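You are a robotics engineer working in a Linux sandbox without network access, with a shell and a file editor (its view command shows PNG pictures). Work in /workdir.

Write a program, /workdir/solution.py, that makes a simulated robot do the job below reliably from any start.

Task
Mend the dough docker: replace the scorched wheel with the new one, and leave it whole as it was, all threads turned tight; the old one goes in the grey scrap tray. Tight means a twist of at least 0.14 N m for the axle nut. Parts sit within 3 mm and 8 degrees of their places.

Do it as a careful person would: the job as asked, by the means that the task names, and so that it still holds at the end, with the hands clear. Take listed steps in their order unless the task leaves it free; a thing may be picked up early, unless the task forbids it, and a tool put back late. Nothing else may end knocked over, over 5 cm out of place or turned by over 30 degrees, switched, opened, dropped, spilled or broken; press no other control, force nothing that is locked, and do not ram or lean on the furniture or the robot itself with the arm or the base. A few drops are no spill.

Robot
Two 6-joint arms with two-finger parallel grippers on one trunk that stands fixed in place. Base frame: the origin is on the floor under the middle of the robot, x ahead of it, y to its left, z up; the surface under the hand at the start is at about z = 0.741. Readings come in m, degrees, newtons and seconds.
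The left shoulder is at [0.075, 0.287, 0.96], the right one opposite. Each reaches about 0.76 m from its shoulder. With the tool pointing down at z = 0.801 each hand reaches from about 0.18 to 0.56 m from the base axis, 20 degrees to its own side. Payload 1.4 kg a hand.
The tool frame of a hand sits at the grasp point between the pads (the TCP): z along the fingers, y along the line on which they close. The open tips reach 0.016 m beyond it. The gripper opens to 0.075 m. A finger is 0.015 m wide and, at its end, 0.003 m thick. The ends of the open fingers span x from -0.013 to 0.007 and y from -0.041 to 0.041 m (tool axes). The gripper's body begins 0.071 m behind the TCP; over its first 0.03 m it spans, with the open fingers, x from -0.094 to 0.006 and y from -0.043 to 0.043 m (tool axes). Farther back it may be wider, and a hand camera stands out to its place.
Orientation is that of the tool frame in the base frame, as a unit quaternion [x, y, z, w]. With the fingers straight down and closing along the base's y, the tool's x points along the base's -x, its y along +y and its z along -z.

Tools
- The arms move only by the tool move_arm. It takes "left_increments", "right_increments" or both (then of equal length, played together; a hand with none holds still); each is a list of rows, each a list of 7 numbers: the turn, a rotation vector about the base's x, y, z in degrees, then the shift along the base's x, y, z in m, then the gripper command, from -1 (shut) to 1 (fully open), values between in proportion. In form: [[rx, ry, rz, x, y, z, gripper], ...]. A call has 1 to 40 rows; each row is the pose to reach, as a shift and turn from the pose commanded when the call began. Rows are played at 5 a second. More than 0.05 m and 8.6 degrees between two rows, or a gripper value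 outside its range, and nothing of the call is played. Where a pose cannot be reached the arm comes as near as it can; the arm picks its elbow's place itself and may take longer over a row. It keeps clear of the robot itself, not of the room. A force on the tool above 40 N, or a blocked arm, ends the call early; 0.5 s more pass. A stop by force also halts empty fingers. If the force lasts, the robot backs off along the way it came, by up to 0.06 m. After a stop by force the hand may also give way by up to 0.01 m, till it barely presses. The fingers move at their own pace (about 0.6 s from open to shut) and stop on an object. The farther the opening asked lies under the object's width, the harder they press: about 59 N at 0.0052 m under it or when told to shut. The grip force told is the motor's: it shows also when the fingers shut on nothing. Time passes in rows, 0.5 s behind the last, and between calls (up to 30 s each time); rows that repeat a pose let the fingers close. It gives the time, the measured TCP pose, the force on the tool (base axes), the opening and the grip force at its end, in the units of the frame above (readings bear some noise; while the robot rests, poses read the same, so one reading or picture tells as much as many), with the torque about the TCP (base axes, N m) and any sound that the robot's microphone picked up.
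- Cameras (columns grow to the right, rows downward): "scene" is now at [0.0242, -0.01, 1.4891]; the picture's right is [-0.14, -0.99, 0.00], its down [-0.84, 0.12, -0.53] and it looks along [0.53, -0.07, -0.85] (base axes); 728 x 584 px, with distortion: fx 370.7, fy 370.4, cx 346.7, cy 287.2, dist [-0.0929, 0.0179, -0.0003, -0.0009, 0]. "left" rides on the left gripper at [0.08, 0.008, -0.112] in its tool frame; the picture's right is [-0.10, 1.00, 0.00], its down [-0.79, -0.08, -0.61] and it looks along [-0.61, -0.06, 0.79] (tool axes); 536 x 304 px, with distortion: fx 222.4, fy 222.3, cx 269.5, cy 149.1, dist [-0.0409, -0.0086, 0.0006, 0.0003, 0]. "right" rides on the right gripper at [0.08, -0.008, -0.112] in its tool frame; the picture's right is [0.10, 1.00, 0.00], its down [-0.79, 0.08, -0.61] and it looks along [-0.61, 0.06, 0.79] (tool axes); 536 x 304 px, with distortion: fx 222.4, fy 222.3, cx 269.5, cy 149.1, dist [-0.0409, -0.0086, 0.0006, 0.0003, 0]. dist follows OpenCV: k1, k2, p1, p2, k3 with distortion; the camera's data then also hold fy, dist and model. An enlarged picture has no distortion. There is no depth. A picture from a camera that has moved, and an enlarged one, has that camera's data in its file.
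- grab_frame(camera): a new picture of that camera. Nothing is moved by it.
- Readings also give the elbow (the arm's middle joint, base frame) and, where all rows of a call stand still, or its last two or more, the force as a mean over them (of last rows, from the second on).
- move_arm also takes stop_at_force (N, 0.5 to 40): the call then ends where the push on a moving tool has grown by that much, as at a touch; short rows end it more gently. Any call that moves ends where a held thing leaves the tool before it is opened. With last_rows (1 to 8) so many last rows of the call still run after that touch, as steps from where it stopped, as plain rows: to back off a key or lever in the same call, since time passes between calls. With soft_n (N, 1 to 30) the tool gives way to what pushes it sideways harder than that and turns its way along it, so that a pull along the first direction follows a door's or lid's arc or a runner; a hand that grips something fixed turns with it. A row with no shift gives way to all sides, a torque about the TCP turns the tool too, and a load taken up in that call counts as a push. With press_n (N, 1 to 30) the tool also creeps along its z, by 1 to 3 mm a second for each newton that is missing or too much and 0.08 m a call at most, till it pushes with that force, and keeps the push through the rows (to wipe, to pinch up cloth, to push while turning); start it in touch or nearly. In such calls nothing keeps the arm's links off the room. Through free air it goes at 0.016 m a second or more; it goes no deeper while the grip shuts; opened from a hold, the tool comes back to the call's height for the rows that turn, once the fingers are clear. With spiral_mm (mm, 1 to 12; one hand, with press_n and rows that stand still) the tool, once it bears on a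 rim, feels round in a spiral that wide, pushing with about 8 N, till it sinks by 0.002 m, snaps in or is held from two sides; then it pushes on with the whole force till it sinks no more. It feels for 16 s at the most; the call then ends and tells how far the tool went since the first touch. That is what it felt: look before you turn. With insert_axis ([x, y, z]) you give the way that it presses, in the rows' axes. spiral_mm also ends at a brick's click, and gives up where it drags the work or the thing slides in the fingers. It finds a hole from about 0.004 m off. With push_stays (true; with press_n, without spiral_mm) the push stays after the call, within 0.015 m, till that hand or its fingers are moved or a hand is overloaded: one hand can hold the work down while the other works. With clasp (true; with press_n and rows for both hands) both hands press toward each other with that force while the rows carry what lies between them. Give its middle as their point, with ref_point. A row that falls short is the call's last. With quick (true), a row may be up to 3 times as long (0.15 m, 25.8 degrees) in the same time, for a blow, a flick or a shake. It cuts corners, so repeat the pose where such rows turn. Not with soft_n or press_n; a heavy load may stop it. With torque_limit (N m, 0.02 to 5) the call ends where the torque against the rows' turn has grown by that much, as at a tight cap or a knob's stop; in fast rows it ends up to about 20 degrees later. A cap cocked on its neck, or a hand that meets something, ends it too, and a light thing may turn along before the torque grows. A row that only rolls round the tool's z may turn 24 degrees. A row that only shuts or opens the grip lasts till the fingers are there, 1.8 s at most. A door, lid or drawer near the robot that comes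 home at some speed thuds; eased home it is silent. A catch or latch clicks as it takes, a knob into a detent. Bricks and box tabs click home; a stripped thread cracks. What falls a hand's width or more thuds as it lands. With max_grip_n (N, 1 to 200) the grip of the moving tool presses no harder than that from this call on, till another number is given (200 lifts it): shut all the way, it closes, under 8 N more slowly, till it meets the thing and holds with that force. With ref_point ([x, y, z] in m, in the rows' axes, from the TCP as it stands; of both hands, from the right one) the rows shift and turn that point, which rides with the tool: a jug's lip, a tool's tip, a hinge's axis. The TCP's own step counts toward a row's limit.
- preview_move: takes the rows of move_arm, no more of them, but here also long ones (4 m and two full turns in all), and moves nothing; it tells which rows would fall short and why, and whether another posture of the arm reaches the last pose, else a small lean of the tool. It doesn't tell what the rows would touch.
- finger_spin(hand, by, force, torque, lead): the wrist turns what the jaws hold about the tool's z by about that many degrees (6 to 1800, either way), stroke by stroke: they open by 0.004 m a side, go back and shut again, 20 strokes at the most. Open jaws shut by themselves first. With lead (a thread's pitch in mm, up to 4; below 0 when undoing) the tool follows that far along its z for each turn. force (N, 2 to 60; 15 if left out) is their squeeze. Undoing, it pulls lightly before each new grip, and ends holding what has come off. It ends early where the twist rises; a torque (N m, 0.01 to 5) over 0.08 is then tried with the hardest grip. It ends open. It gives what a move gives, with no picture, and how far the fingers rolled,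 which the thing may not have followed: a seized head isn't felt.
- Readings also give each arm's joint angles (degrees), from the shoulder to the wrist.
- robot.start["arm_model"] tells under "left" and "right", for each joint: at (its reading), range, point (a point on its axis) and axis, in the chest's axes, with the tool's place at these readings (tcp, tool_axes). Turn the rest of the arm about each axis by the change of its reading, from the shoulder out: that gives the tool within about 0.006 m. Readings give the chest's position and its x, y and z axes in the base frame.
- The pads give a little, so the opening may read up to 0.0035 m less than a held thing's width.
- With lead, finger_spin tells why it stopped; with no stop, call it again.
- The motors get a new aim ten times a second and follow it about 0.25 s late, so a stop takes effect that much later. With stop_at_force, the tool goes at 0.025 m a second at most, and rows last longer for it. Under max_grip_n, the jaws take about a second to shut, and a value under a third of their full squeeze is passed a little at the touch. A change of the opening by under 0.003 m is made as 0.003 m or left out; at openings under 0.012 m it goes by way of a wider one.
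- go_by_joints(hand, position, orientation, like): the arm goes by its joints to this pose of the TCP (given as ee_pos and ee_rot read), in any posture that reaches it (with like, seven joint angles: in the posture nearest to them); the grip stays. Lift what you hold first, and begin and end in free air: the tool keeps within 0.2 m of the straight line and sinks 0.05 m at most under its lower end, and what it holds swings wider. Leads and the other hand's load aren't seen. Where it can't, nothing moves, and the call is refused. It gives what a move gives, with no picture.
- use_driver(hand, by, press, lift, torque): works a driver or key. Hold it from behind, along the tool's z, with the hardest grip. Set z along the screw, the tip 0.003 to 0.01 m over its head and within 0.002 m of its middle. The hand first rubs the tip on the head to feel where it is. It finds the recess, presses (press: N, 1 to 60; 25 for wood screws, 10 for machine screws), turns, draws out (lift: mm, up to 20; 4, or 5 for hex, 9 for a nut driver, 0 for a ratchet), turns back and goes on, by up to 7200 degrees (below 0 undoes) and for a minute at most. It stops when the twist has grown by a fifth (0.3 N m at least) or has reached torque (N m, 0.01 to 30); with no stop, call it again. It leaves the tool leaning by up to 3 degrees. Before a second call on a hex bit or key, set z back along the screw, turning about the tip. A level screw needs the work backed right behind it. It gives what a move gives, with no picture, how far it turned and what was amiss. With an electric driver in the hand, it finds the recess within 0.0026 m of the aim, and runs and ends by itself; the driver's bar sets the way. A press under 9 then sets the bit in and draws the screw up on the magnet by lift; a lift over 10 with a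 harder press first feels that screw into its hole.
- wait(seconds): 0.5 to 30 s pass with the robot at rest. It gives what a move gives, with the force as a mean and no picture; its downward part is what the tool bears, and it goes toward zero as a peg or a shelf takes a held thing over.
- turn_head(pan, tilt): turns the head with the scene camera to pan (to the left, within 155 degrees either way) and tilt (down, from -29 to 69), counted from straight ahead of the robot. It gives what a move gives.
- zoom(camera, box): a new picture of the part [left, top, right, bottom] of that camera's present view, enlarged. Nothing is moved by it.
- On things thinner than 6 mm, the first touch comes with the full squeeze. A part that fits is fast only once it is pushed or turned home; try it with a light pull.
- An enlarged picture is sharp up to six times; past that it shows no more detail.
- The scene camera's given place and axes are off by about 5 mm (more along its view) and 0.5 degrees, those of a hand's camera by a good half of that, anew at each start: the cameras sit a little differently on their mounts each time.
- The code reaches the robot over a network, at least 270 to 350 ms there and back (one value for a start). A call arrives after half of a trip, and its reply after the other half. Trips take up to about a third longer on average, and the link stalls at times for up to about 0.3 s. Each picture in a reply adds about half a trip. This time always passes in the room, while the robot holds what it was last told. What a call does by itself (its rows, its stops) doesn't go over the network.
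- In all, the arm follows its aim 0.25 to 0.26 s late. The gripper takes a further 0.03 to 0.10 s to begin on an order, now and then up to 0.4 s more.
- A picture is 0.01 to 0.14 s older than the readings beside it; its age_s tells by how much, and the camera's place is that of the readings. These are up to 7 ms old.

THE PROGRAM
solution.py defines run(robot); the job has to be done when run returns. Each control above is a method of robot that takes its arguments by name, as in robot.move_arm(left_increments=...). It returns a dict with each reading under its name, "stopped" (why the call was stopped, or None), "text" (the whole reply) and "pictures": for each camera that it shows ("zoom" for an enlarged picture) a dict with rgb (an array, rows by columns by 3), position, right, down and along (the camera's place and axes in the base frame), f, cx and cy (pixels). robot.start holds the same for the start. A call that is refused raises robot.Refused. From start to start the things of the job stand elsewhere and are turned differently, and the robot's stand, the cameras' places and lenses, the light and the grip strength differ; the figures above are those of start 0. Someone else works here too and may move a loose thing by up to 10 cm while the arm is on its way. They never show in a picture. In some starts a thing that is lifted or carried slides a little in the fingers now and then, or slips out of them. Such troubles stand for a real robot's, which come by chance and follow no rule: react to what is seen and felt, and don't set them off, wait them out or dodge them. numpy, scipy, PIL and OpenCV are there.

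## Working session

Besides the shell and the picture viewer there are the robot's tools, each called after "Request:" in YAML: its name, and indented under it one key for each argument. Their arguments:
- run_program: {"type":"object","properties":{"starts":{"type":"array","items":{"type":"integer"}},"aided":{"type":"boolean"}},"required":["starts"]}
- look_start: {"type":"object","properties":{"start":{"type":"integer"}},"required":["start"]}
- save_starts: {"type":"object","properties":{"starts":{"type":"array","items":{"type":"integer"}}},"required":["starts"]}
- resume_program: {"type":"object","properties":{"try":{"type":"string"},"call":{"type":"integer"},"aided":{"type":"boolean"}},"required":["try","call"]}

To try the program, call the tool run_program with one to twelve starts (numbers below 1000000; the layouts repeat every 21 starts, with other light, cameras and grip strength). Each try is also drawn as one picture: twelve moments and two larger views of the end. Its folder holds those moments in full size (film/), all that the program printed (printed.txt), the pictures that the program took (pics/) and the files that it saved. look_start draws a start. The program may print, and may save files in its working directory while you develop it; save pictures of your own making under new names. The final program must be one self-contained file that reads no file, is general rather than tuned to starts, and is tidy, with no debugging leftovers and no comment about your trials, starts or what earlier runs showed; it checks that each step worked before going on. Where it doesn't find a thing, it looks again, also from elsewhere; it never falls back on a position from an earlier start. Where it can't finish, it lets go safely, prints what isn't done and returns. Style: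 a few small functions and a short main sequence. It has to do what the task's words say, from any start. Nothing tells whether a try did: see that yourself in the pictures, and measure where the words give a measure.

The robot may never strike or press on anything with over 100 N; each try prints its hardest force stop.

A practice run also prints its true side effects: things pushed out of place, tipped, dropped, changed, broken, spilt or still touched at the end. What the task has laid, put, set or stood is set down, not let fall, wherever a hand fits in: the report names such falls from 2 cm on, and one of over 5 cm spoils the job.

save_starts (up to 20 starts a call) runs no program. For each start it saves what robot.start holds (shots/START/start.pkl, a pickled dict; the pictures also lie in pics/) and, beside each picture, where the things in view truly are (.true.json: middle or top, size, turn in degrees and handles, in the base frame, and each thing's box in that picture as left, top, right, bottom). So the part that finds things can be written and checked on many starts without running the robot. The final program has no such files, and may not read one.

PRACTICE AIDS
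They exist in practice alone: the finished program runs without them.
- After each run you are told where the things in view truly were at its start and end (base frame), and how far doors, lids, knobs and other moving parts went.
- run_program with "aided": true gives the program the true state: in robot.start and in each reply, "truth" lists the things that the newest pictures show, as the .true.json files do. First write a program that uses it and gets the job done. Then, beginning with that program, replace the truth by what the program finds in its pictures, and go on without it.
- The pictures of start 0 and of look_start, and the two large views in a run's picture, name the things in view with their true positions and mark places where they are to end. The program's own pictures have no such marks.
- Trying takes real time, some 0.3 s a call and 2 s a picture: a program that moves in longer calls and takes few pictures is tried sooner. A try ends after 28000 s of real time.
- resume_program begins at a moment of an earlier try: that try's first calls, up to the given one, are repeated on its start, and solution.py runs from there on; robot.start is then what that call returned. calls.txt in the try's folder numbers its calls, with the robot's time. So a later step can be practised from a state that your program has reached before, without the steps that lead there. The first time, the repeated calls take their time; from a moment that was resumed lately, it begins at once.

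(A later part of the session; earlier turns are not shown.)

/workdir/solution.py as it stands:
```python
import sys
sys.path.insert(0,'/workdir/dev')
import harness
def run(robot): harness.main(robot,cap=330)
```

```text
truly, at the end (base frame, m): spiked wheel middle [0.51, 0.171, 0.762], turned -93.0 degrees; spacer middle [0.51, 0.171, 0.774], turned -93.0 degrees; spiked wheel middle [0.51, 0.171, 0.786], turned -93.0 degrees; spacer middle [0.51, 0.171, 0.797], turned -93.0 degrees; spiked wheel middle [0.51, 0.171, 0.809], turned -93.0 degrees; spacer middle [0.51, 0.171, 0.821], turned -93.0 degrees; new wheel middle [0.554, 0.3, 0.742], turned -35.0 degrees; spacer middle [0.51, 0.171, 0.845], turned -93.0 degrees; spiked wheel middle [0.51, 0.171, 0.857], turned -93.0 degrees; spacer middle [0.51, 0.171, 0.869], turned -93.0 degrees; spiked wheel middle [0.51, 0.171, 0.881], turned -93.0 degrees; axle nut middle [0.51, 0.171, 0.899], turned 83.0 degrees; scorched wheel middle [0.51, 0.171, 0.833], turned -93.0 degrees; grey scrap tray top [0.429, -0.122, 0.74], turned -89.0 degrees; scrap tray middle [0.429, -0.122, 0.751], turned -89.0 degrees; docker frame middle [0.505, 0.08, 0.826], turned -93.0 degrees
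Traceback (most recent call last):
  File "solution.py", line 4, in run
    def run(robot): harness.main(robot,cap=330)
                    ~~~~~~~~~~~~^^^^^^^^^^^^^^^
  File "/workdir/dev/harness.py", line 103, in main
    try:prog.run(G.robot)
        ~~~~~~~~^^^^^^^^^
  File "/workdir/dev/prog.py", line 1294, in run
    mend(bench)
    ~~~~^^^^^^^
  File "/workdir/dev/prog.py", line 1280, in mend
    attempt(survey, bench)
    ~~~~~~~^^^^^^^^^^^^^^^
  File "/workdir/dev/harness.py", line 100, in att
    try:return attempt(step,bench,*args)
               ~~~~~~~^^^^^^^^^^^^^^^^^^
  File "/workdir/dev/prog.py", line 1272, in attempt
    return step(bench, *args)
  File "/workdir/dev/prog.py", line 863, in survey
    pics = overview(bench)
  File "/workdir/dev/prog.py", line 769, in overview
    step_aside(bench, arm)
    ~~~~~~~~~~^^^^^^^^^^^^
  File "/workdir/dev/prog.py", line 725, in step_aside
    rise(bench, arm, bench.cruise)
    ~~~~^^^^^^^^^^^^^^^^^^^^^^^^^^
  File "/workdir/dev/prog.py", line 717, in rise
    arm.go(*bench.way_up(arm, arm.aim, z)[1:], step=step)
    ~~~~~~^^^^^^^^^^^^^^^^^^^^^^^^^^^^^^^^^^^^^^^^^^^^^^^
  File "/workdir/dev/prog.py", line 441, in go
    if not self.move(*poses, **options):
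           ~~~~~~~~~^^^^^^^^^^^^^^^^^^^
  File "/workdir/dev/harness.py", line 43, in g
    r=f(*a,**k);after(r,*a,**k);return r
                ~~~~~^^^^^^^^^^
  File "/workdir/dev/harness.py", line 47, in after_move
    log(f"   #{G.n} {h[0]} {sys._getframe(2).f_code.co_name if sys._getframe(2).f_code.co_name!='go' else sys._getframe(3).f_code.co_name} t{G.clock:.0f}/{G.real:.0f} p",arm.p*1e3,'lag',(arm.aim[0]-arm.p)*1e3,turn_vector(arm.aim[1]@arm.R.T),'h%.0f'%bearing(-arm.R[:,0]),'F',np.array(r[h+'_ft_force']),'Mz %.2f w %.1f'%(arm.torque,arm.width*1e3),r['stopped'] or '',ex or '')
                                                                                                                                                                                                                                                                                           ~^^^^^^^^^^^^^^^
KeyError: 'left_ft_force'
```

```bash
cd /workdir/dev && cat harness.py && cat mk.sh build.sh
```

```text
"""Development wrapper: logs calls, keeps pictures with overlays, saves checkpoints for resume_program."""
import sys,os,pickle,time,traceback,json
import numpy as np,cv2
sys.path.insert(0,'/workdir/dev')
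import prog
from prog import *
np.set_printoptions(precision=1,suppress=True,linewidth=250,floatmode='fixed')
OUT=open('out.txt','w')
def log(*a): print(*a,file=OUT,flush=True)
class G: n=0;cap=9999;bench=None;truth=[];depth=0;clock=0;last={}
SKIP=('clock','left_','right_','chest','head')
class Proxy:
    def __init__(s,robot): s._r=robot;s.start=robot.start;s.Refused=robot.Refused
    def __getattr__(s,name):
        f=getattr(s._r,name)
        def call(**k):
            G.n+=1
            if G.n>G.cap:log('WATCHDOG');raise Stop
            t0=time.time()
            try:r=f(**k);G.real=time.time()-t0
            except Exception as e: log(f'#{G.n} {name} REFUSED',e);raise
            if r.get('truth'):
                G.truth=r['truth'];c=true_changes(False)
                if c:log('      SIDE',c)
            G.clock=r.get('clock',G.clock)
            for c,p in r.get('pictures',{}).items(): p['n']=G.n
            G.reply=r;G.k=k
            if name=='preview_move' and 'short' in r['text']:log(f'   #{G.n} preview',r['text'][:150])
            return r
        return call
def true_changes(parts=True):
    out=[];last=G.last.setdefault(parts,[])
    for t in G.truth:
        if 'centre' in t and any(w in t['name'] for w in('wheel','spacer','nut'))==parts:
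            key=(t['name'],*t['centre'],t['yaw'],t['tilt']);multi=key[0] in('spacer','spiked wheel')
            if not any(k[0]==key[0] and max(abs(a-b) for a,b in zip(k[1:4],key[1:4]))<.0015 and (abs(k[4]-key[4])<2 or multi) and abs(k[5]-key[5])<2 for k in last):
                if any(k[0]==key[0] for k in last) and G.n>30:out.append('%s %.3f %.3f %.3f y%d t%d'%key)
                last[:]=[k for k in last if multi or k[0]!=key[0]]+[key]
    return '; '.join(out)
def wrap_(obj,name,after):
    f=getattr(obj,name)
    def g(*a,**k):
        r=f(*a,**k);after(r,*a,**k);return r
    setattr(obj,name,g)
def after_move(ok,arm,*poses,**k):
    r=G.reply;h=arm.side;ex=[l for l in r['text'].split('\n') if 'joints allow' not in l and not l.startswith(SKIP)]
    log(f"   #{G.n} {h[0]} {sys._getframe(2).f_code.co_name if sys._getframe(2).f_code.co_name!='go' else sys._getframe(3).f_code.co_name} t{G.clock:.0f}/{G.real:.0f} p",arm.p*1e3,'lag',(arm.aim[0]-arm.p)*1e3,turn_vector(arm.aim[1]@arm.R.T),'h%.0f'%bearing(-arm.R[:,0]),'F',np.array(r[h+'_ft_force']),'Mz %.2f w %.1f'%(arm.torque,arm.width*1e3),r['stopped'] or '',ex or '')
def overlay(pic,things,others,text):
    im=np.ascontiguousarray(pic['rgb'][:,:,::-1]);P,*_=visible_outline(pic,things,others)
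    for u in project(pic,P)[::2]:cv2.circle(im,tuple(int(x*16) for x in u),9,(0,255,0),-1,cv2.LINE_AA,4)
    cv2.putText(im,text,(4,im.shape[0]-6),0,.45,(0,255,255),1,cv2.LINE_AA);return im
def after_search(r,pic,things,*a,**k): G.score=r[0]
def after_refine(r,pic,things,others=(),*a,**k):
    who=sys._getframe(2).f_code.co_name;who=sys._getframe(3).f_code.co_name if who=='locate' else who;who='see_axle' if who=='<genexpr>' else who;t=r[1][0]
    log(f"  *{pic.get('n')} {who} {t.kind} score {G.score:.2f} fit {r[0]:.2f} p",t.p*1e3,'tilt',np.degrees(t.R[:2,2]),'yaw %.0f'%bearing(t.R[:,0]))
    os.makedirs('fits',exist_ok=True);G.fits=getattr(G,'fits',0)+1
    cv2.imwrite(f"fits/{pic.get('n',0):04d}_{G.fits:03d}_{who}.jpg",overlay(pic,r[1],others,f'{t.kind} {G.score:.2f} {r[0]:.2f}'))
    keep(pic,dict(who=who,start=[tuple(x) for x in things],end=[tuple(x) for x in r[1]],others=[tuple(x) for x in others],fit=r[0],score=G.score))
KEPT={}
def keep(pic,note=None):
    os.makedirs('kept',exist_ok=True);n=pic.get('n',0)
    if n not in KEPT:
        cv2.imwrite(f'kept/{n:04d}.png',pic['rgb'][:,:,::-1]);KEPT[n]=dict({k:v for k,v in pic.items() if isinstance(k,str) and k!='rgb'},notes=[])
    if note:KEPT[n]['notes'].append(dict(note,cam={k:pic[k] for k in('position',*AXES)}))
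    pickle.dump(KEPT[n],open(f'kept/{n:04d}.pkl','wb'))
wrap_(prog.Arm,'move',after_move);wrap_(prog,'search',after_search);wrap_(prog,'refine',after_refine)
wrap_(prog.Arm,'look',lambda r,*a:keep(r));wrap_(prog,'scene_zoom',lambda r,*a:keep(r))
wrap_(prog.Arm,'level',lambda r,arm,*a:log('      lean',turn_vector(arm.lean),'p',r.p*1e3))
wrap_(prog.Arm,'open',lambda r,*a,**k:(lambda c:c and log('      TRUE',c))(true_changes()))
wrap_(prog,'lift_over',lambda r,*a,**k:log('      lift',r and round(r*1e3,2)))
wrap_(prog,'roughness',lambda r,pic,pts:pts.shape[0]<20 and log('      rough max %.2f n>1.5: %d'%(r.max(),(r>1.5).sum())))
def after_way(w,bench,ways,kind,gap,but,*a,**k):
    log('   way',sys._getframe(2).f_code.co_name,kind,w and (w.arm.side,str(w.p*1e3),'swing %.0f'%(w.heading-w.arm.heading(w.p)),w.pitch,str(np.array(bench.room(w.arm,[hand_pose(kind,*w[1:])],gap,but)).ravel()*1e3)))
wrap_(prog.Bench,'best_way',after_way)
def after_looks(r,pic,part,name):
    if sys._getframe(2).f_code.co_name!='plausible':
        face=colour(pic,part,*{'nut':(10,9),'wheel':(12,6),'spacer':(9.5,6)}[part.kind]);log('      looks',name,r,'face',np.exp(face),'rel %.2f %.2f %.2f'%tuple(face-colour(pic,part,SHAPES[part.kind].size+14,-6)))
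wrap_(prog,'looks_like',after_looks)
class Pk(pickle.Pickler):
    def persistent_id(s,o): return 'robot' if isinstance(o,Proxy) else None
class Un(pickle.Unpickler):
    def persistent_load(s,i): return G.robot
class Stop(Exception):pass
def main(robot,resume=None,until=99,after=None,cap=350):
    G.robot=Proxy(robot);attempt=prog.attempt;G.step=0;t0=time.time()
    prog.print=lambda *a:(log('PRINT',*a),print(*a))
    first=0
    if resume:
        ck=Un(open(f'/workdir/runs/{resume[0]}/ck/{resume[1]}.pkl','rb')).load();G.n=ck['n'];first=resume[1];prog.Bench=lambda r:ck['bench']
    def att(step,bench,*args):
        G.bench=bench
        if G.depth:return attempt(step,bench,*args)
        i=G.step;G.step+=1
        if i<first:return
        prog.Bench=type(bench);os.makedirs('ck',exist_ok=True);Pk(open(f'ck/{i}.pkl','wb')).dump(dict(n=G.n,bench=bench))
        log(f'== {i} {step.__name__} {args} call {G.n} t{G.clock:.0f} real {time.time()-t0:.0f}s cpu {time.process_time():.0f}s')
        G.cap=G.n+cap
        if i>until:raise Stop
        G.depth+=1
        try:return attempt(step,bench,*args)
        finally:G.depth-=1
    prog.attempt=att
    try:prog.run(G.robot)
    except Stop:pass
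    except Exception:log(traceback.format_exc());raise
    if after:after(G.bench)
    log(f'== end call {G.n} t{G.clock:.0f} real {time.time()-t0:.0f}s cpu {time.process_time():.0f}s')
#!/bin/sh
# usage: mk.sh "args for main"
/workdir/dev/build.sh
printf "import sys\nsys.path.insert(0,'/workdir/dev')\nimport harness\ndef run(robot): harness.main(robot,$1)\n" > /workdir/solution.py
cd /workdir/dev; python3 -c "import prog"
#!/bin/sh
cd /workdir/dev; cat src/[a-z]_*.py > prog.py
```

```bash
cd /workdir/dev && cat src/b_arm.py src/c_bench.py
```

```text
# ---------------------------------------------------------------- an arm and its camera

# How a part is held: the opening to come with and the width it reads when held (m), the height of the
# grip over the part's origin, how far the fingertips reach below the grip, and its underside (mm).
Hold = namedtuple('Hold', 'gap width rise below base')
HOLDS = {'nut': Hold(.048, .031, 3, 8, 8.4), 'wheel': Hold(.068, .0525, 0, 5, 6), 'spacer': Hold(.039, .0236, 0, 4.5, 6)}
OPEN = .075
SQUEEZE = 25
PITCH = 30      # the fingers lean outward by this much: straight down they do not reach the top of the axle
PITCHES = 0, 10, 15, 20, 25, PITCH, 35, 40, 45
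AXES = 'right', 'down', 'along'


def tool_axes(heading, pitch):
    """Fingers down, leaning by the pitch toward the heading."""
    return turn(UP * heading) @ turn([0, -pitch, 0]) @ np.diag([-1., 1., -1.])


def hand_pose(kind, p, heading, pitch):
    """Pose of the tool that holds an upright part at p."""
    hold, R, slant = HOLDS[kind], tool_axes(heading, pitch), np.radians(pitch)
    pad = np.array([-.5, 0, 16 - (hold.below - 6.5 * np.sin(slant)) / np.cos(slant)])
    return p + (hold.rise * UP - R @ pad) * MM, R


class Arm:
    """Poses are (position, axes) of the tool, with the axes put right by what the camera has seen."""

    def __init__(self, robot, side):
        self.robot, self.side = robot, side
        self.lean, self.mount = EYE, None
        self.held = self.pitch = self.table = None
        self.read(robot.start)
        self.aim, self.gap = (self.p, self.R), OPEN
        pic = robot.start['pictures'][side]
        self.camera = dict(pic, position=(pic['position'] - self.p) @ self.R, **{a: pic[a] @ self.R for a in AXES})
        model, joints = robot.start['arm_model'][side], [0, 1, 3, 4, 5, 6]
        self.model = {key: np.array(model[key], float)[joints] for key in ('at', 'range', 'point', 'axis')}
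        self.model['point'] += robot.start['chest position']
        self.shoulder = self.model['point'][0]
        self.model['tool'] = np.add(model['tcp'], robot.start['chest position']), np.transpose(model['tool_axes'])

    def read(self, reply):
        self.p = np.array(reply[self.side + '_ee_pos'])
        self.R = self.lean @ Rotation.from_quat(reply[self.side + '_ee_rot']).as_matrix()
        self.width = reply[self.side + '_width']
        self.torque = reply[self.side + '_moment'][2]

    def heading(self, p):
        return bearing(p - self.shoulder)

    def solve(self, ps, Rs):
        """For many poses: by how much the arm falls short of each, and where its joints then are."""
        model, (tcp, tool) = self.model, self.model['tool']
        angles = np.tile(model['at'], (len(ps), 1))
        for _ in range(25):
            R, shift, points, axes = np.tile(EYE, (len(ps), 1, 1)), 0, [], []
            for point, axis, angle in zip(model['point'], unit(model['axis']), (angles - model['at']).T):
                points.append(R @ point + shift)
                axes.append(R @ axis)
                R = R @ turn(np.outer(angle, axis))
                shift = points[-1] - R @ point
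            points, axes, end = np.stack(points, 1), np.stack(axes, 1), R @ tcp + shift
            error = np.c_[ps - end, .2 * np.radians(turn_vector(Rs @ (R @ tool).swapaxes(1, 2)))]
            J = np.concatenate([np.cross(axes, end[:, None] - points), .2 * axes], 2)
            step = np.degrees(J @ np.linalg.solve(J.swapaxes(1, 2) @ J + 1e-4 * np.eye(6), error[..., None]))[..., 0]
            step *= 25 / np.maximum(25, abs(step).max(1, keepdims=True))
            angles = np.clip(angles + step, *(model['range'] + [4, -4]).T)
        return norm(error, axis=1), points

    def rows(self, poses):
        p0, R0 = self.aim
        rows = [[*turn_vector(R @ R0.T) @ self.lean, *(p - p0), self.gap / OPEN * 2 - 1] for p, R in poses]
        return {self.side + '_increments': np.array(rows).tolist()}

    def can_reach(self, *poses):
        """Whether the poses can be reached once the other arm has made way."""
        text = self.robot.preview_move(**self.rows(poses))['text']
        return 'fall short' not in text or 'the other arm' in text

    def move(self, *poses, gap=None, step=.025, angle=8, **options):
        """Go straight through the poses; whether the arm got to the last."""
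        self.gap = self.gap if gap is None else gap
        path = [self.aim]
        for p, R in poses:
            p0, R0 = path[-1]
            rotation = turn_vector(R @ R0.T)
            count = int(max(norm(p - p0) / step, norm(rotation) / angle) + .999) or 1
            path += [(p0 + t * (p - p0), turn(t * rotation) @ R0) for t in np.arange(1, count + 1) / count]
        for first in range(1, len(path), 40):
            reply = self.robot.move_arm(**self.rows(path[first:first + 40]), **options)
            self.read(reply)
            self.aim = path[first:first + 40][-1]
            if reply['stopped'] or 'out of reach' in reply['text']:
                self.aim = self.p, self.R
                return False
        return True

    def go(self, *poses, **options):
        if not self.move(*poses, **options):
            raise Snag(f'the {self.side} arm was stopped on its way')

    def aim_for(self, p, R):
        """The command that brings the tool to a pose if it keeps trailing as it does now."""
        return self.aim[0] + p - self.p, R @ self.R.T @ self.aim[1]

    def trim(self):
        """At rest in free air: take over whatever the tool is off its command beyond the usual friction."""
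        self.aim = self.p + np.clip(self.aim[0] - self.p, -1.5 * MM, 1.5 * MM), self.aim[1]

    def settle(self, p, R):
        """Come to a pose exactly, and from above, as friction holds a risen arm too low; whether it got down."""
        if self.p[2] > p[2] + .012:
            self.go((p + .006 * UP, R), step=.008)
        self.lower(p, R)
        for _ in range(2):
            if norm((p - self.p)[:2]) > MM:
                self.go(self.aim_for(at_height(p, self.p[2]), R))
        return self.p[2] < p[2] + .003

    def lower(self, p, R):
        """Sink toward a pose in short steps; whether it got there without bearing on something."""
        for _ in range(40):
            z = self.p[2]
            if z < p[2] + MM:
                return True
            self.go(self.aim_for(at_height(p, z - np.clip(z - p[2], .002, .004)), R))
            if z - self.p[2] < MM and self.p[2] - self.aim[0][2] > .006:
                break
        return False

    def shut(self, squeeze=SQUEEZE):
        self.go(self.aim, gap=0, max_grip_n=squeeze)

    def open(self, gap):
        self.held = None
        self.go(self.aim, gap=gap)

    def grips(self, kind):
        return abs(self.width - HOLDS[kind].width) < .004

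    def fingers(self):
        return [Thing('finger', self.p + self.R[:, 1] * side * self.width / 2, self.R * [1, side, 1])
                for side in (1, -1)]

    def hold(self, part):
        self.held = part.moved(-self.p).moved(0, self.R.T)

    def in_hand(self):
        return [self.held.moved(self.p, self.R)] if self.held else []

    def look(self, middle, radius):
        """An enlarged picture of a ball, with the camera's place put right."""
        lens = self.camera['position'] - (0 if self.mount is None else self.mount)
        view = dict(self.camera, position=self.p + self.R @ lens, **{a: self.R @ self.camera[a] for a in AXES})
        box = zoom_box(view, middle + radius * np.array([view['right'], view['down']]).sum(0) * [[1], [-1]])
        pic = self.robot.zoom(camera=self.side, box=box)['pictures']['zoom']
        self.p = pic['position'] - self.lean.T @ self.R @ self.camera['position']
        return dict(pic, position=self.p + self.R @ lens, **{a: self.lean @ pic[a] for a in AXES})

    def calibrate(self):
        """Find from the open fingers in its picture where the camera really sits."""
        pic = self.look(self.p, .032)
        _, fingers = search(pic, self.fingers(), .012, np.arange(-10, 11, 2) * MM)
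        fit, fingers = refine(pic, fingers, doubt=(10, 10, 10, .01, .01))
        if fit > .6:
            self.mount = (fingers[0].p - self.fingers()[0].p) @ self.R

    def level(self, pic, thing):
        """Correct the tool's axes, and the picture's, by a thing known to stand upright; the thing, corrected."""
        tilt = turn_vector(righting(thing.R[:, 2]) @ self.lean) * [1, 1, 0]
        by = turn(tilt * 8 / max(8, norm(tilt))) @ self.lean.T
        self.lean, self.R, self.aim = by @ self.lean, by @ self.R, (self.aim[0], by @ self.aim[1])
        pic.update(position=self.p + by @ (pic['position'] - self.p), **{a: by @ pic[a] for a in AXES})
        return thing.moved(0, by, self.p)


# ---------------------------------------------------------------- what stands where

LEVELS = 11                 # wheels and spacers in turn, from the foot of the axle
AXLE_HEIGHT = .1675         # top of the axle over the table
TIGHT = .14                 # N m
NUT_TIGHT, NUT_FREE = -.0049, .0026     # the nut's origin over the top of the axle
# Jig, upright, handle and fork as blocks (mm): middle along the frame, half length, half width, height.
DOCKER = [(76, 124, 39, 16), (71, 3, 13, 102), (133, 62, 13, 104), (138, 9, 25, 104)]
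# The hand as balls (mm, tool axes): one finger from its pad, and the body with wrist, camera and line of sight.
FINGER = [(x, 3, z, 4) for x, z in ((2, 12), (2, -3), (2, -20), (2, -40), (-4, 12), (-14, 1), (-23, -14), (-34, -32))] + \
         [(-12, 8, -22, 6), (-18, 13, -45, 9), (-50, 6, -50, 8)] + [(x, 14, -66, 12) for x in (-84, -58, -32, -6)]
BODY = [(x, y, -82, 12) for x in (-84, -58, -32, -6) for y in (-33, 0, 33)] + \
       [(-44, 0, z, 32) for z in (-115, -150, -185)] + \
       [(-100, 0, -195, 38), (84, 0, -115, 26), (45, 0, -128, 12), (55, 0, -85, 10), (30, 0, -50, 10)]
NEW, SCRAP, NUT = 'new wheel', 'scorched wheel', 'axle nut'
ROOMY, CRAMPED = .007, -.006     # clearance that the hand should have, and must have
Way = namedtuple('Way', 'arm p heading pitch')


def kind_at(level):
    return 'spacer' if level % 2 else 'wheel'


def on_axle(axle, level):
    return Thing(kind_at(level), axle.p - axle.R[:, 2] * (22.5 + 11.9 * (LEVELS - 1 - level)) * MM, axle.R)


def axle_of(part, level):
    return Thing('axle', 2 * part.p - on_axle(part, level).p, part.R)


def nut_on(axle, height):
    return Thing('nut', axle.p + axle.R[:, 2] * height, axle.R)


def block(p, top, yaw=0, length=0, width=0, rounding=0):
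    """Something that stands on the table: a rounded rectangle (half sizes) up to a height."""
    return [p[0], p[1], top, np.radians(yaw), length, width, rounding]


def distances(points, blocks):
    """From each point to the nearest block."""
    best = np.ones(points.shape[:-1])
    for x, y, top, yaw, length, width, rounding in blocks:
        dx, dy, over = np.moveaxis(points - [x, y, top], -1, 0)
        u, v = dx * np.cos(yaw) + dy * np.sin(yaw), dy * np.cos(yaw) - dx * np.sin(yaw)
        aside = np.hypot(np.maximum(abs(u) - length, 0), np.maximum(abs(v) - width, 0)) - rounding
        best = np.minimum(best, np.hypot(np.maximum(aside, 0), np.maximum(over, 0)))
    return best


def hand_balls(gap):
    finger = np.add(FINGER, [0, gap / MM / 2, 0, 0])
    return np.vstack([finger, finger * [1, -1, 1, 1], BODY]) * MM


def roughness(pic, points):
    """Strength of the edges at the points; that of bare table stays under 1."""
    blur = pixels_per_mm(pic, points.reshape(-1, 3).mean(0)) * 1.5
    strength = cv2.dilate(edges(pic, blur)[..., 2], np.ones((int(blur * 4) + 1,) * 2))
    return np.sqrt(sample(strength, project(pic, points))) * in_view(pic, points) / .3


def wall_shade(pic, tray):
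    """Brightness of the tray's walls against its floor."""
    t = np.linspace(-.9, .9, 15)[:, None]
    square = np.vstack([np.hstack(pair) for side in (1, -1) for pair in ((t, 0 * t + side), (0 * t + side, t))])
    rings = [tray.p + np.c_[square * size, [z] * len(square)] * MM @ tray.R.T for size, z in (((70, 50), 16), ((55, 35), 4))]
    walls, floor = (sample(pic['rgb'], project(pic, ring)[None])[0, in_view(pic, ring)] for ring in rings)
    return np.median(walls) / (np.median(floor) + 1) if len(walls) and len(floor) else 1


class Bench:
    """What is known of the table: the docker, the tray, the loose parts by name, and other clutter."""

    def __init__(self, robot):
        self.robot = robot
        self.arms = [Arm(robot, side) for side in ('left', 'right')]
        self.table, self.offset = .741, np.zeros(3)
        self.arm = self.view = self.axle = self.frame = self.tray = self.scorched = None
        self.count, self.nut = LEVELS, NUT_TIGHT
        self.loose, self.clutter = {}, np.zeros((0, 3))

    @property
    def cruise(self):
        """Height of the tool at which whatever it holds clears the docker."""
        return self.table + AXLE_HEIGHT + .045

    def shift(self, by):
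        """Move all that the scene camera has seen, and will see."""
        self.offset, self.clutter, self.tray = self.offset + by, self.clutter + by, self.tray.moved(by)
        self.loose = {name: part.moved(by) for name, part in self.loose.items()}

    def stack(self):
        """The docker's parts from the top down."""
        nut = [] if self.nut is None else [nut_on(self.axle, self.nut)]
        return nut + [on_axle(self.axle, level) for level in reversed(range(self.count))]

    def blocks(self, but=None):
        along = turn(UP * self.frame)[:, 0]
        blocks = [block(self.axle.p + along * u * MM, self.table + top * MM, self.frame, length * MM, width * MM)
                  for u, length, width, top in DOCKER]
        if but != 'stack':
            blocks.append(block(self.axle.p, self.axle.p[2], rounding=.006))
            blocks += [block(part.p, part.p[2] + .009, rounding=SHAPES[part.kind].size * MM) for part in self.stack()[:3]]
        blocks += [block(part.p, self.table + .016, rounding=SHAPES[part.kind].size * MM)
                   for name, part in self.loose.items() if name != but]
        if self.tray:
            walls = [((0, 0), .075, .055)] if but != 'tray' else \
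                    [wall for s in (1, -1) for wall in (((0, s * .052), .075, .003), ((s * .072, 0), .003, .055))]
            blocks += [block(self.tray.p + self.tray.R[:, :2] @ at, self.table + .03, bearing(self.tray.R[:, 0]), *size)
                       for at, *size in walls]
        return blocks

    def map_clutter(self, pics):
        """Note where the table is not bare although nothing known stands there or hides it."""
        cells = grid(np.arange(.2, .85, .008), np.arange(-.45, .55, .008), self.table)
        cells = cells[np.max([roughness(pic, cells) for pic in pics], 0) > 1]
        ray = pics[0]['position'] - cells
        sight = cells + ray / ray[:, 2:] * np.arange(0, .18, .012)[:, None, None]
        self.clutter = cells[distances(sight, self.blocks()).min(0) > .018]

    def clutter_room(self, points):
        """From each point to the nearest clutter, which may be of any height."""
        if not len(self.clutter):
            return np.ones(points.shape[:-1])
        return cKDTree(self.clutter[:, :2]).query(points[..., :2], distance_upper_bound=.1)[0]

    def room(self, arm, poses, gap, but):
        """For each pose: the clearance to known things, less what the arm lacks in reach, and that to clutter."""
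        ps, Rs = map(np.array, zip(*poses))
        short, joints = arm.solve(ps + unit((ps - arm.shoulder) * [1, 1, 0]) * .006, Rs)
        balls = hand_balls(gap)
        hand = ps[:, None] + balls[:, :3] @ Rs.swapaxes(1, 2)
        forearm = joints[:, 3, None] + np.linspace(0, 1, 8)[:, None] * (joints[:, 2] - joints[:, 3])[:, None]
        blocks, body = self.blocks(but), slice(-len(BODY), None)
        known = np.c_[distances(hand, blocks) - balls[:, 3], distances(forearm, blocks) - .04,
                      hand[:, body, 2] - balls[body, 3] - self.table].min(1, initial=.025)
        return known - 4 * short, (self.clutter_room(hand) - balls[:, 3]).min(1, initial=.03)

    def way_up(self, arm, pose, z):
        """Poses from a pose up to a height: straight up, but drawing back where the arm's reach runs out."""
        path, (p, R) = [pose], pose
        straight = arm.solve(at_height(p, z)[None], R[None])[0][0] < .1 * MM
        shifts = grid(*[np.linspace(-.012, .012, 7)] * 2, 0).reshape(-1, 3)
        while p[2] < z:
            p = at_height(p, z if straight else min(z, p[2] + .02))
            if not straight:
                room, _ = self.room(arm, [(p + shift, R) for shift in shifts], arm.width, 'tray')
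                p = p + shifts[np.argmax(room - .1 * norm(shifts, axis=1))]
            path.append((p, R))
        return path

    def best_way(self, ways, kind, gap, but, least, costs=0, also=None):
        """Of the ways with at least so much room that the robot can take, the roomiest and most natural, or None."""
        poses = [hand_pose(kind, *way[1:]) for way in ways]
        known, clutter = np.zeros((2, len(ways)))
        for arm in {way.arm for way in ways}:
            own = [i for i, way in enumerate(ways) if way.arm is arm]
            known[own], clutter[own] = self.room(arm, [poses[i] for i in own], gap, but)
        odd = np.array([abs(way.heading - way.arm.heading(way.p)) + 2 * abs(way.pitch - PITCH) for way in ways])
        for i in [i for i in np.argsort(costs + odd * 1e-3 - 12 * known - 4 * clutter) if known[i] > least][:20]:
            arm = ways[i].arm
            up, over = (self.way_up(arm, pose, self.cruise)[-1] for pose in (arm.aim, poses[i]))
            if arm.can_reach(up, over, poses[i]) and (not also or also(ways[i])):
                return ways[i]
        return None

    def way_to_take(self, name, part, arms, pitches, least=ROOMY):
        ways = [Way(arm, part.p, arm.heading(part.p) + swing, pitch)
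                for arm in arms for pitch in pitches for swing in range(-90, 91, 3)]
        return self.best_way(ways, part.kind, HOLDS[part.kind].gap, name, least)

    def way_to_park(self, arm, kind, near, also=None):
        """A free spot for the part in the hand, as near as may be to a place."""
        size = SHAPES[kind].size * MM
        spots = grid(np.arange(.26, .62, .02), np.arange(-.36, .5, .02), self.table + HOLDS[kind].base * MM).reshape(-1, 3)
        free = np.minimum(distances(spots, self.blocks()), self.clutter_room(spots)) - size
        ways = [Way(arm, spot, arm.heading(spot) + swing, arm.pitch) for spot in spots[free > .04] for swing in (0, -25, 25)]
        costs = np.array([norm((way.p - near)[:2]) + 2 * max(0, norm((way.p - arm.shoulder)[:2]) - .45) for way in ways])
        return self.best_way(ways, kind, HOLDS[kind].gap, None, ROOMY, costs, also)

    def way_into_tray(self, arms, pitches, least):
        """Where the fingers must lean more than usual to get there, the wheel is tipped with them."""
        offsets = grid(np.linspace(-.03, .03, 5), np.linspace(-.012, .012, 3), .004 + HOLDS['wheel'].base * MM)
        spots = self.tray.p + offsets.reshape(-1, 3) @ self.tray.R.T
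        ways = [Way(arm, spot + UP * max(0, pitch - PITCH) * .5 * MM, arm.heading(spot) + swing, pitch)
                for arm in arms for pitch in pitches for spot in spots for swing in range(-60, 61, 6)]
        costs = np.array([3 * norm(way.p - self.tray.p) for way in ways])
        return self.best_way(ways, 'wheel', .06, 'tray', least, costs)
```

```bash
cd /workdir/dev && cat src/d_find.py
```

```text
# ---------------------------------------------------------------- finding things

SEEN = .42      # a thing counts as seen where this share of its outline lies on edges


def rise(bench, arm, z, step=.015):
    arm.go(*bench.way_up(arm, arm.aim, z)[1:], step=step)


def step_aside(bench, arm):
    """Take an arm out of the other's way and out of the scene camera's view."""
    side = 1 if arm.side == 'left' else -1
    p = np.array([.27, .48 * side, 1.])
    if norm(arm.aim[0] - p) > .02:
        rise(bench, arm, bench.cruise)
        arm.go((p, tool_axes(40 * side, 10)), step=.04)


def travel(bench, arm, pose, above=0, gap=None):
    """Go toward a pose and stop so far above it: up, across over everything, and down."""
    for other in bench.arms:
        if other is not arm:
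            step_aside(bench, other)
    p, R = bench.way_up(arm, pose, pose[0][2] + above)[-1]
    path = [(p, R)]
    if norm((p - arm.aim[0])[:2]) > .02 or norm(turn_vector(R @ arm.aim[1].T)) > 8:
        rise(bench, arm, bench.cruise)
        *path, over = bench.way_up(arm, (p, R), bench.cruise)
        arm.go(over, gap=gap)
    sinks = p[2] < arm.aim[0][2] - .01
    arm.go(*path[::-1], gap=gap, step=.015)
    if sinks:
        arm.trim()


def calibrate(arm):
    p, R = arm.aim
    for swing in (0, 30, -30):
        arm.go((p, turn(UP * swing) @ R))
        arm.calibrate()
        if arm.mount is not None:
            return
    raise Snag(f'the {arm.side} hand camera does not show its fingers')


def scene_zoom(bench, points):
    """An enlarged scene picture, with the camera moved so that it agrees with the hand camera about the axle."""
    pic = bench.robot.zoom(camera='scene', box=zoom_box(bench.view, points - bench.offset))['pictures']['zoom']
    return dict(pic, position=pic['position'] + bench.offset)


def scene_close_up(bench, p, radius):
    return scene_zoom(bench, p + radius * (bench.view['right'] + bench.view['down']) * [[1], [-1]])


def overview(bench):
    """Enlarged scene pictures that cover the table, with both arms out of the way."""
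    for arm in bench.arms:
        step_aside(bench, arm)
    if bench.view is None:
        bench.robot.turn_head(pan=0, tilt=58)
        bench.view = bench.robot.grab_frame(camera='scene')['pictures']['scene']
    return [scene_zoom(bench, grid((.2, .8), ys, bench.table).reshape(-1, 3)) for ys in ((-.02, .52), (-.44, .14))]


def side_views(bench):
    """Hand camera pictures from both sides of the docker, which show what it hides from the scene camera."""
    for swing in (-45, 45, 0):
        for arm in bench.arms:
            heading = arm.heading(bench.axle.p) + swing
            pose = bench.axle.p + turn(UP * heading) @ [-.03, 0, .06], tool_axes(heading, 15)
            if not arm.held and arm.solve(*(np.array([v]) for v in pose))[0][0] < MM:
                travel(bench, arm, pose)
                yield arm.look(arm.p + turn(UP * heading) @ [.1, 0, -.2], .13)


def look_for(bench, kind, z, test, pics=None):
    """The places where the scene camera, or failing that a hand camera, shows a thing that passes the test."""
    docker = [] if bench.axle is None else bench.stack()
    scene = pics or overview(bench)
    found = sorted(((score, pic, thing) for pic in scene for score, thing in sweep(pic, kind, z, docker)
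                    if test(pic, thing)), key=lambda entry: -entry[0])
    seen = []
    for _, _, thing in found:
        if len(seen) < 4 and all(norm(thing.p - p) > .02 for p in seen):
            seen.append(thing.p)
            yield scene_close_up(bench, thing.p, .1 if kind != 'wheel' else .07), thing
    for pic in side_views(bench) if docker else ():
        for _, thing in sweep(pic, kind, z, docker)[:3]:
            if test(pic, thing):
                yield pic, thing


def find_docker(bench, pics):
    """The axle, the way the frame points and the level of the scorched wheel."""
    for pic, nut in look_for(bench, 'nut', bench.table + AXLE_HEIGHT + NUT_TIGHT, lambda *_: True, pics):
        bench.axle = Thing('axle', nut.p - NUT_TIGHT * UP)
        score, stack = search(pic, bench.stack()[1:7], .008, np.arange(-20, 21, 10) * MM, phases_of('wheel'))
        if score > .3:
            break
    else:
        raise Snag('the docker was not found')
    _, stack = refine(pic, stack, bench.stack()[:1], doubt=(10, 10, 8, .3, 30))
    bench.axle = axle_of(stack[0], LEVELS - 1)
    bench.table = bench.axle.p[2] - AXLE_HEIGHT
    tones = {level: colour(pic, on_axle(bench.axle, level), 22, 5.4, bench.stack()) for level in range(0, LEVELS, 2)}
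    bench.scorched = max(tones, key=lambda level: np.nan_to_num(tones[level][0] - 2 * tones[level][2], nan=-99))
    jig = Thing('jig', at_height(bench.axle.p, bench.table))
    _, (jig,) = best(search(tile, [jig], .004, phases=phases_of('jig', 2), coarse=2) for tile in pics)
    bench.frame = bearing(jig.R[:, 0])


def find_tray(bench, pics=None):
    for pic, tray in look_for(bench, 'tray', bench.table, lambda pic, tray: wall_shade(pic, tray) < .7, pics):
        score, things = search(pic, [tray], .01, phases=phases_of('tray'), coarse=1.6)
        _, (tray,) = refine(pic, things, doubt=(10, 10, .3, .1, 10))
        if score > .6 and wall_shade(pic, tray) < .55:
            bench.tray = tray
            return
    raise Snag('the scrap tray was not found')


def looks_like(pic, part, name):
    """Whether the colour of a part's face, against the table round it, suits the part."""
    face = colour(pic, part, *{'nut': (10, 9), 'wheel': (12, 6), 'spacer': (9.5, 6)}[part.kind])
    red, green, blue = face - colour(pic, part, SHAPES[part.kind].size + 14, -6)
    if part.kind == 'spacer':
        return red - green > .4
    if part.kind == 'nut':
        return green < -.1 and red - green < .4
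    return (red - blue > .35) == (name == SCRAP)


def find_part(bench, name, kind, pics=None):
    """Look all over the table for a part that is not where it was, or has not been seen yet."""
    bench.loose.pop(name, None)

    def plausible(pic, part):
        return looks_like(pic, part, name) and distances(part.p, bench.blocks()) > SHAPES[kind].size * MM / 2

    for pic, part in look_for(bench, kind, bench.table + HOLDS[kind].base * MM, plausible, pics):
        score, things = search(pic, [part], .008, phases=phases_of(kind), others=bench.stack())
        fit, (part,) = refine(pic, things, bench.stack(), doubt=(10, 10, .3, .5, 30))
        if score > .4 and fit > .45 and looks_like(pic, part, name):
            bench.loose[name] = part
            return
    raise Snag(f'the {name} was not found')


def survey(bench):
    for arm in bench.arms:
        calibrate(arm)
    pics = overview(bench)
    find_docker(bench, pics)
    find_tray(bench, pics)
    find_part(bench, NEW, 'wheel', pics)
    bench.map_clutter(pics)
    way = bench.way_to_take('stack', bench.stack()[0], bench.arms, [PITCH])
    if not way:
        raise Snag('the nut is out of reach')
    bench.arm, guess = way.arm, bench.axle.p
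    hover_over_axle(bench, 'nut')
    see_axle(bench, rough=True)
    bench.shift(bench.axle.p - guess)


def locate(pic, things, reach, others, doubt=(10, 10, 10, 4, 30)):
    """Find things that lie within the reach of their place; how well they fit, and the first of them."""
    depths = np.linspace(-reach, reach, 2 * int(reach / .006) + 3)
    score, things = search(pic, things, reach, depths, max((phases_of(thing.kind) for thing in things), key=len), others)
    fit, things = refine(pic, things, others, doubt)
    return fit * (score > .28), things[0]


def see_held(arm):
    """Measure how the part sits in the fingers now, as it may have slid."""
    if not arm.grips(arm.held.kind):
        raise Snag(f'the {arm.held.kind} slipped out of the fingers')
    pic = arm.look(arm.in_hand()[0].p, .026)
    fit, part = locate(pic, arm.in_hand(), .008, arm.fingers(), doubt=(5, 5, 5, 10, 30))
    if fit > SEEN:
        arm.hold(part)


def see_axle(bench, unsure=(), rough=False):
    """Measure where the axle stands by the parts on it, with or without an unsure one; the picture."""
    arm = bench.arm
    if rough:
        things = [*unsure, *bench.stack()[:5]] + [bench.axle] * (bench.nut is None)
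        pic = arm.look(things[1].p, .065)
        _, found = locate(pic, things, .024, arm.in_hand() + arm.fingers())
        bench.axle, *unsure = (thing.moved(found.p - things[0].p) for thing in (bench.axle, *unsure))
    stack = bench.stack()
    nut, parts = ([], stack[:4] + [bench.axle]) if bench.nut is None else (stack[:1], stack[1:5])
    bare = bench.axle.p - parts[0].p
    pic = arm.look(parts[0].p + .3 * bare, .027 + norm(bare) / 2)
    fit, part = best(locate(pic, [*parts, *unsure[:count]], .007, nut + arm.in_hand() + arm.fingers())
                     for count in range(len(unsure) + 1))
    if fit > SEEN:
        bench.axle = axle_of(arm.level(pic, part), bench.count - 1)
        arm.table = bench.table = bench.axle.p[2] - AXLE_HEIGHT
        return pic
    if rough:
        raise Snag('the axle was not seen')
    return see_axle(bench, unsure, rough=True)


def see_tray(bench, arm):
    """Measure where the tray stands under the hand, or else look for it anew; whether it is where it was thought."""
    before = Thing('tray', at_height(bench.tray.p, arm.table), bench.tray.R)
    pic, others = arm.look(before.p + .015 * UP, .1), arm.in_hand() + arm.fingers()
    score, things = search(pic, [before], .035, np.linspace(-.02, .02, 9), (-3, 0, 3), others, coarse=1.2)
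    _, (tray,) = refine(pic, things, others, doubt=(10, 10, 2, .3, 10))
    if score < .65 or wall_shade(pic, tray) > .7:
        find_tray(bench)
        return False
    bench.tray = Thing('tray', at_height(tray.p, bench.table), turn(UP * bearing(tray.R[:, 0])))
    return norm((tray.p - before.p)[:2]) < .004


def lift_over(bench, pic, seat):
    """How far above its seat a part is on the axle, or None if it is not on it."""
    others = [bench.axle, *(on_axle(bench.axle, level) for level in range(bench.count)[-2:]), *bench.arm.fingers()]
    for lift in np.arange(0, bench.axle.p[2] + .012 - seat.p[2], .004):
        score, (part,) = search(pic, [seat.moved(lift * UP)], .003, phases=phases_of(seat.kind), others=others)
        if score > .42:
            ray = part.p - pic['position']
            part = part.moved(ray * ((seat.p - part.p)[:2] @ ray[:2]) / (ray[:2] @ ray[:2]))
            fit, (part,) = refine(pic, [part], others, doubt=(.15, .15, 5, 4, 30))
            if fit > .5:
                return part.p[2] - seat.p[2]
    return None


def see_nut(bench):
    """Measure how high the nut is on the axle; None if it is off."""
    lift = lift_over(bench, see_axle(bench), nut_on(bench.axle, NUT_TIGHT))
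    bench.nut = None if lift is None else NUT_TIGHT + lift
    return bench.nut
```

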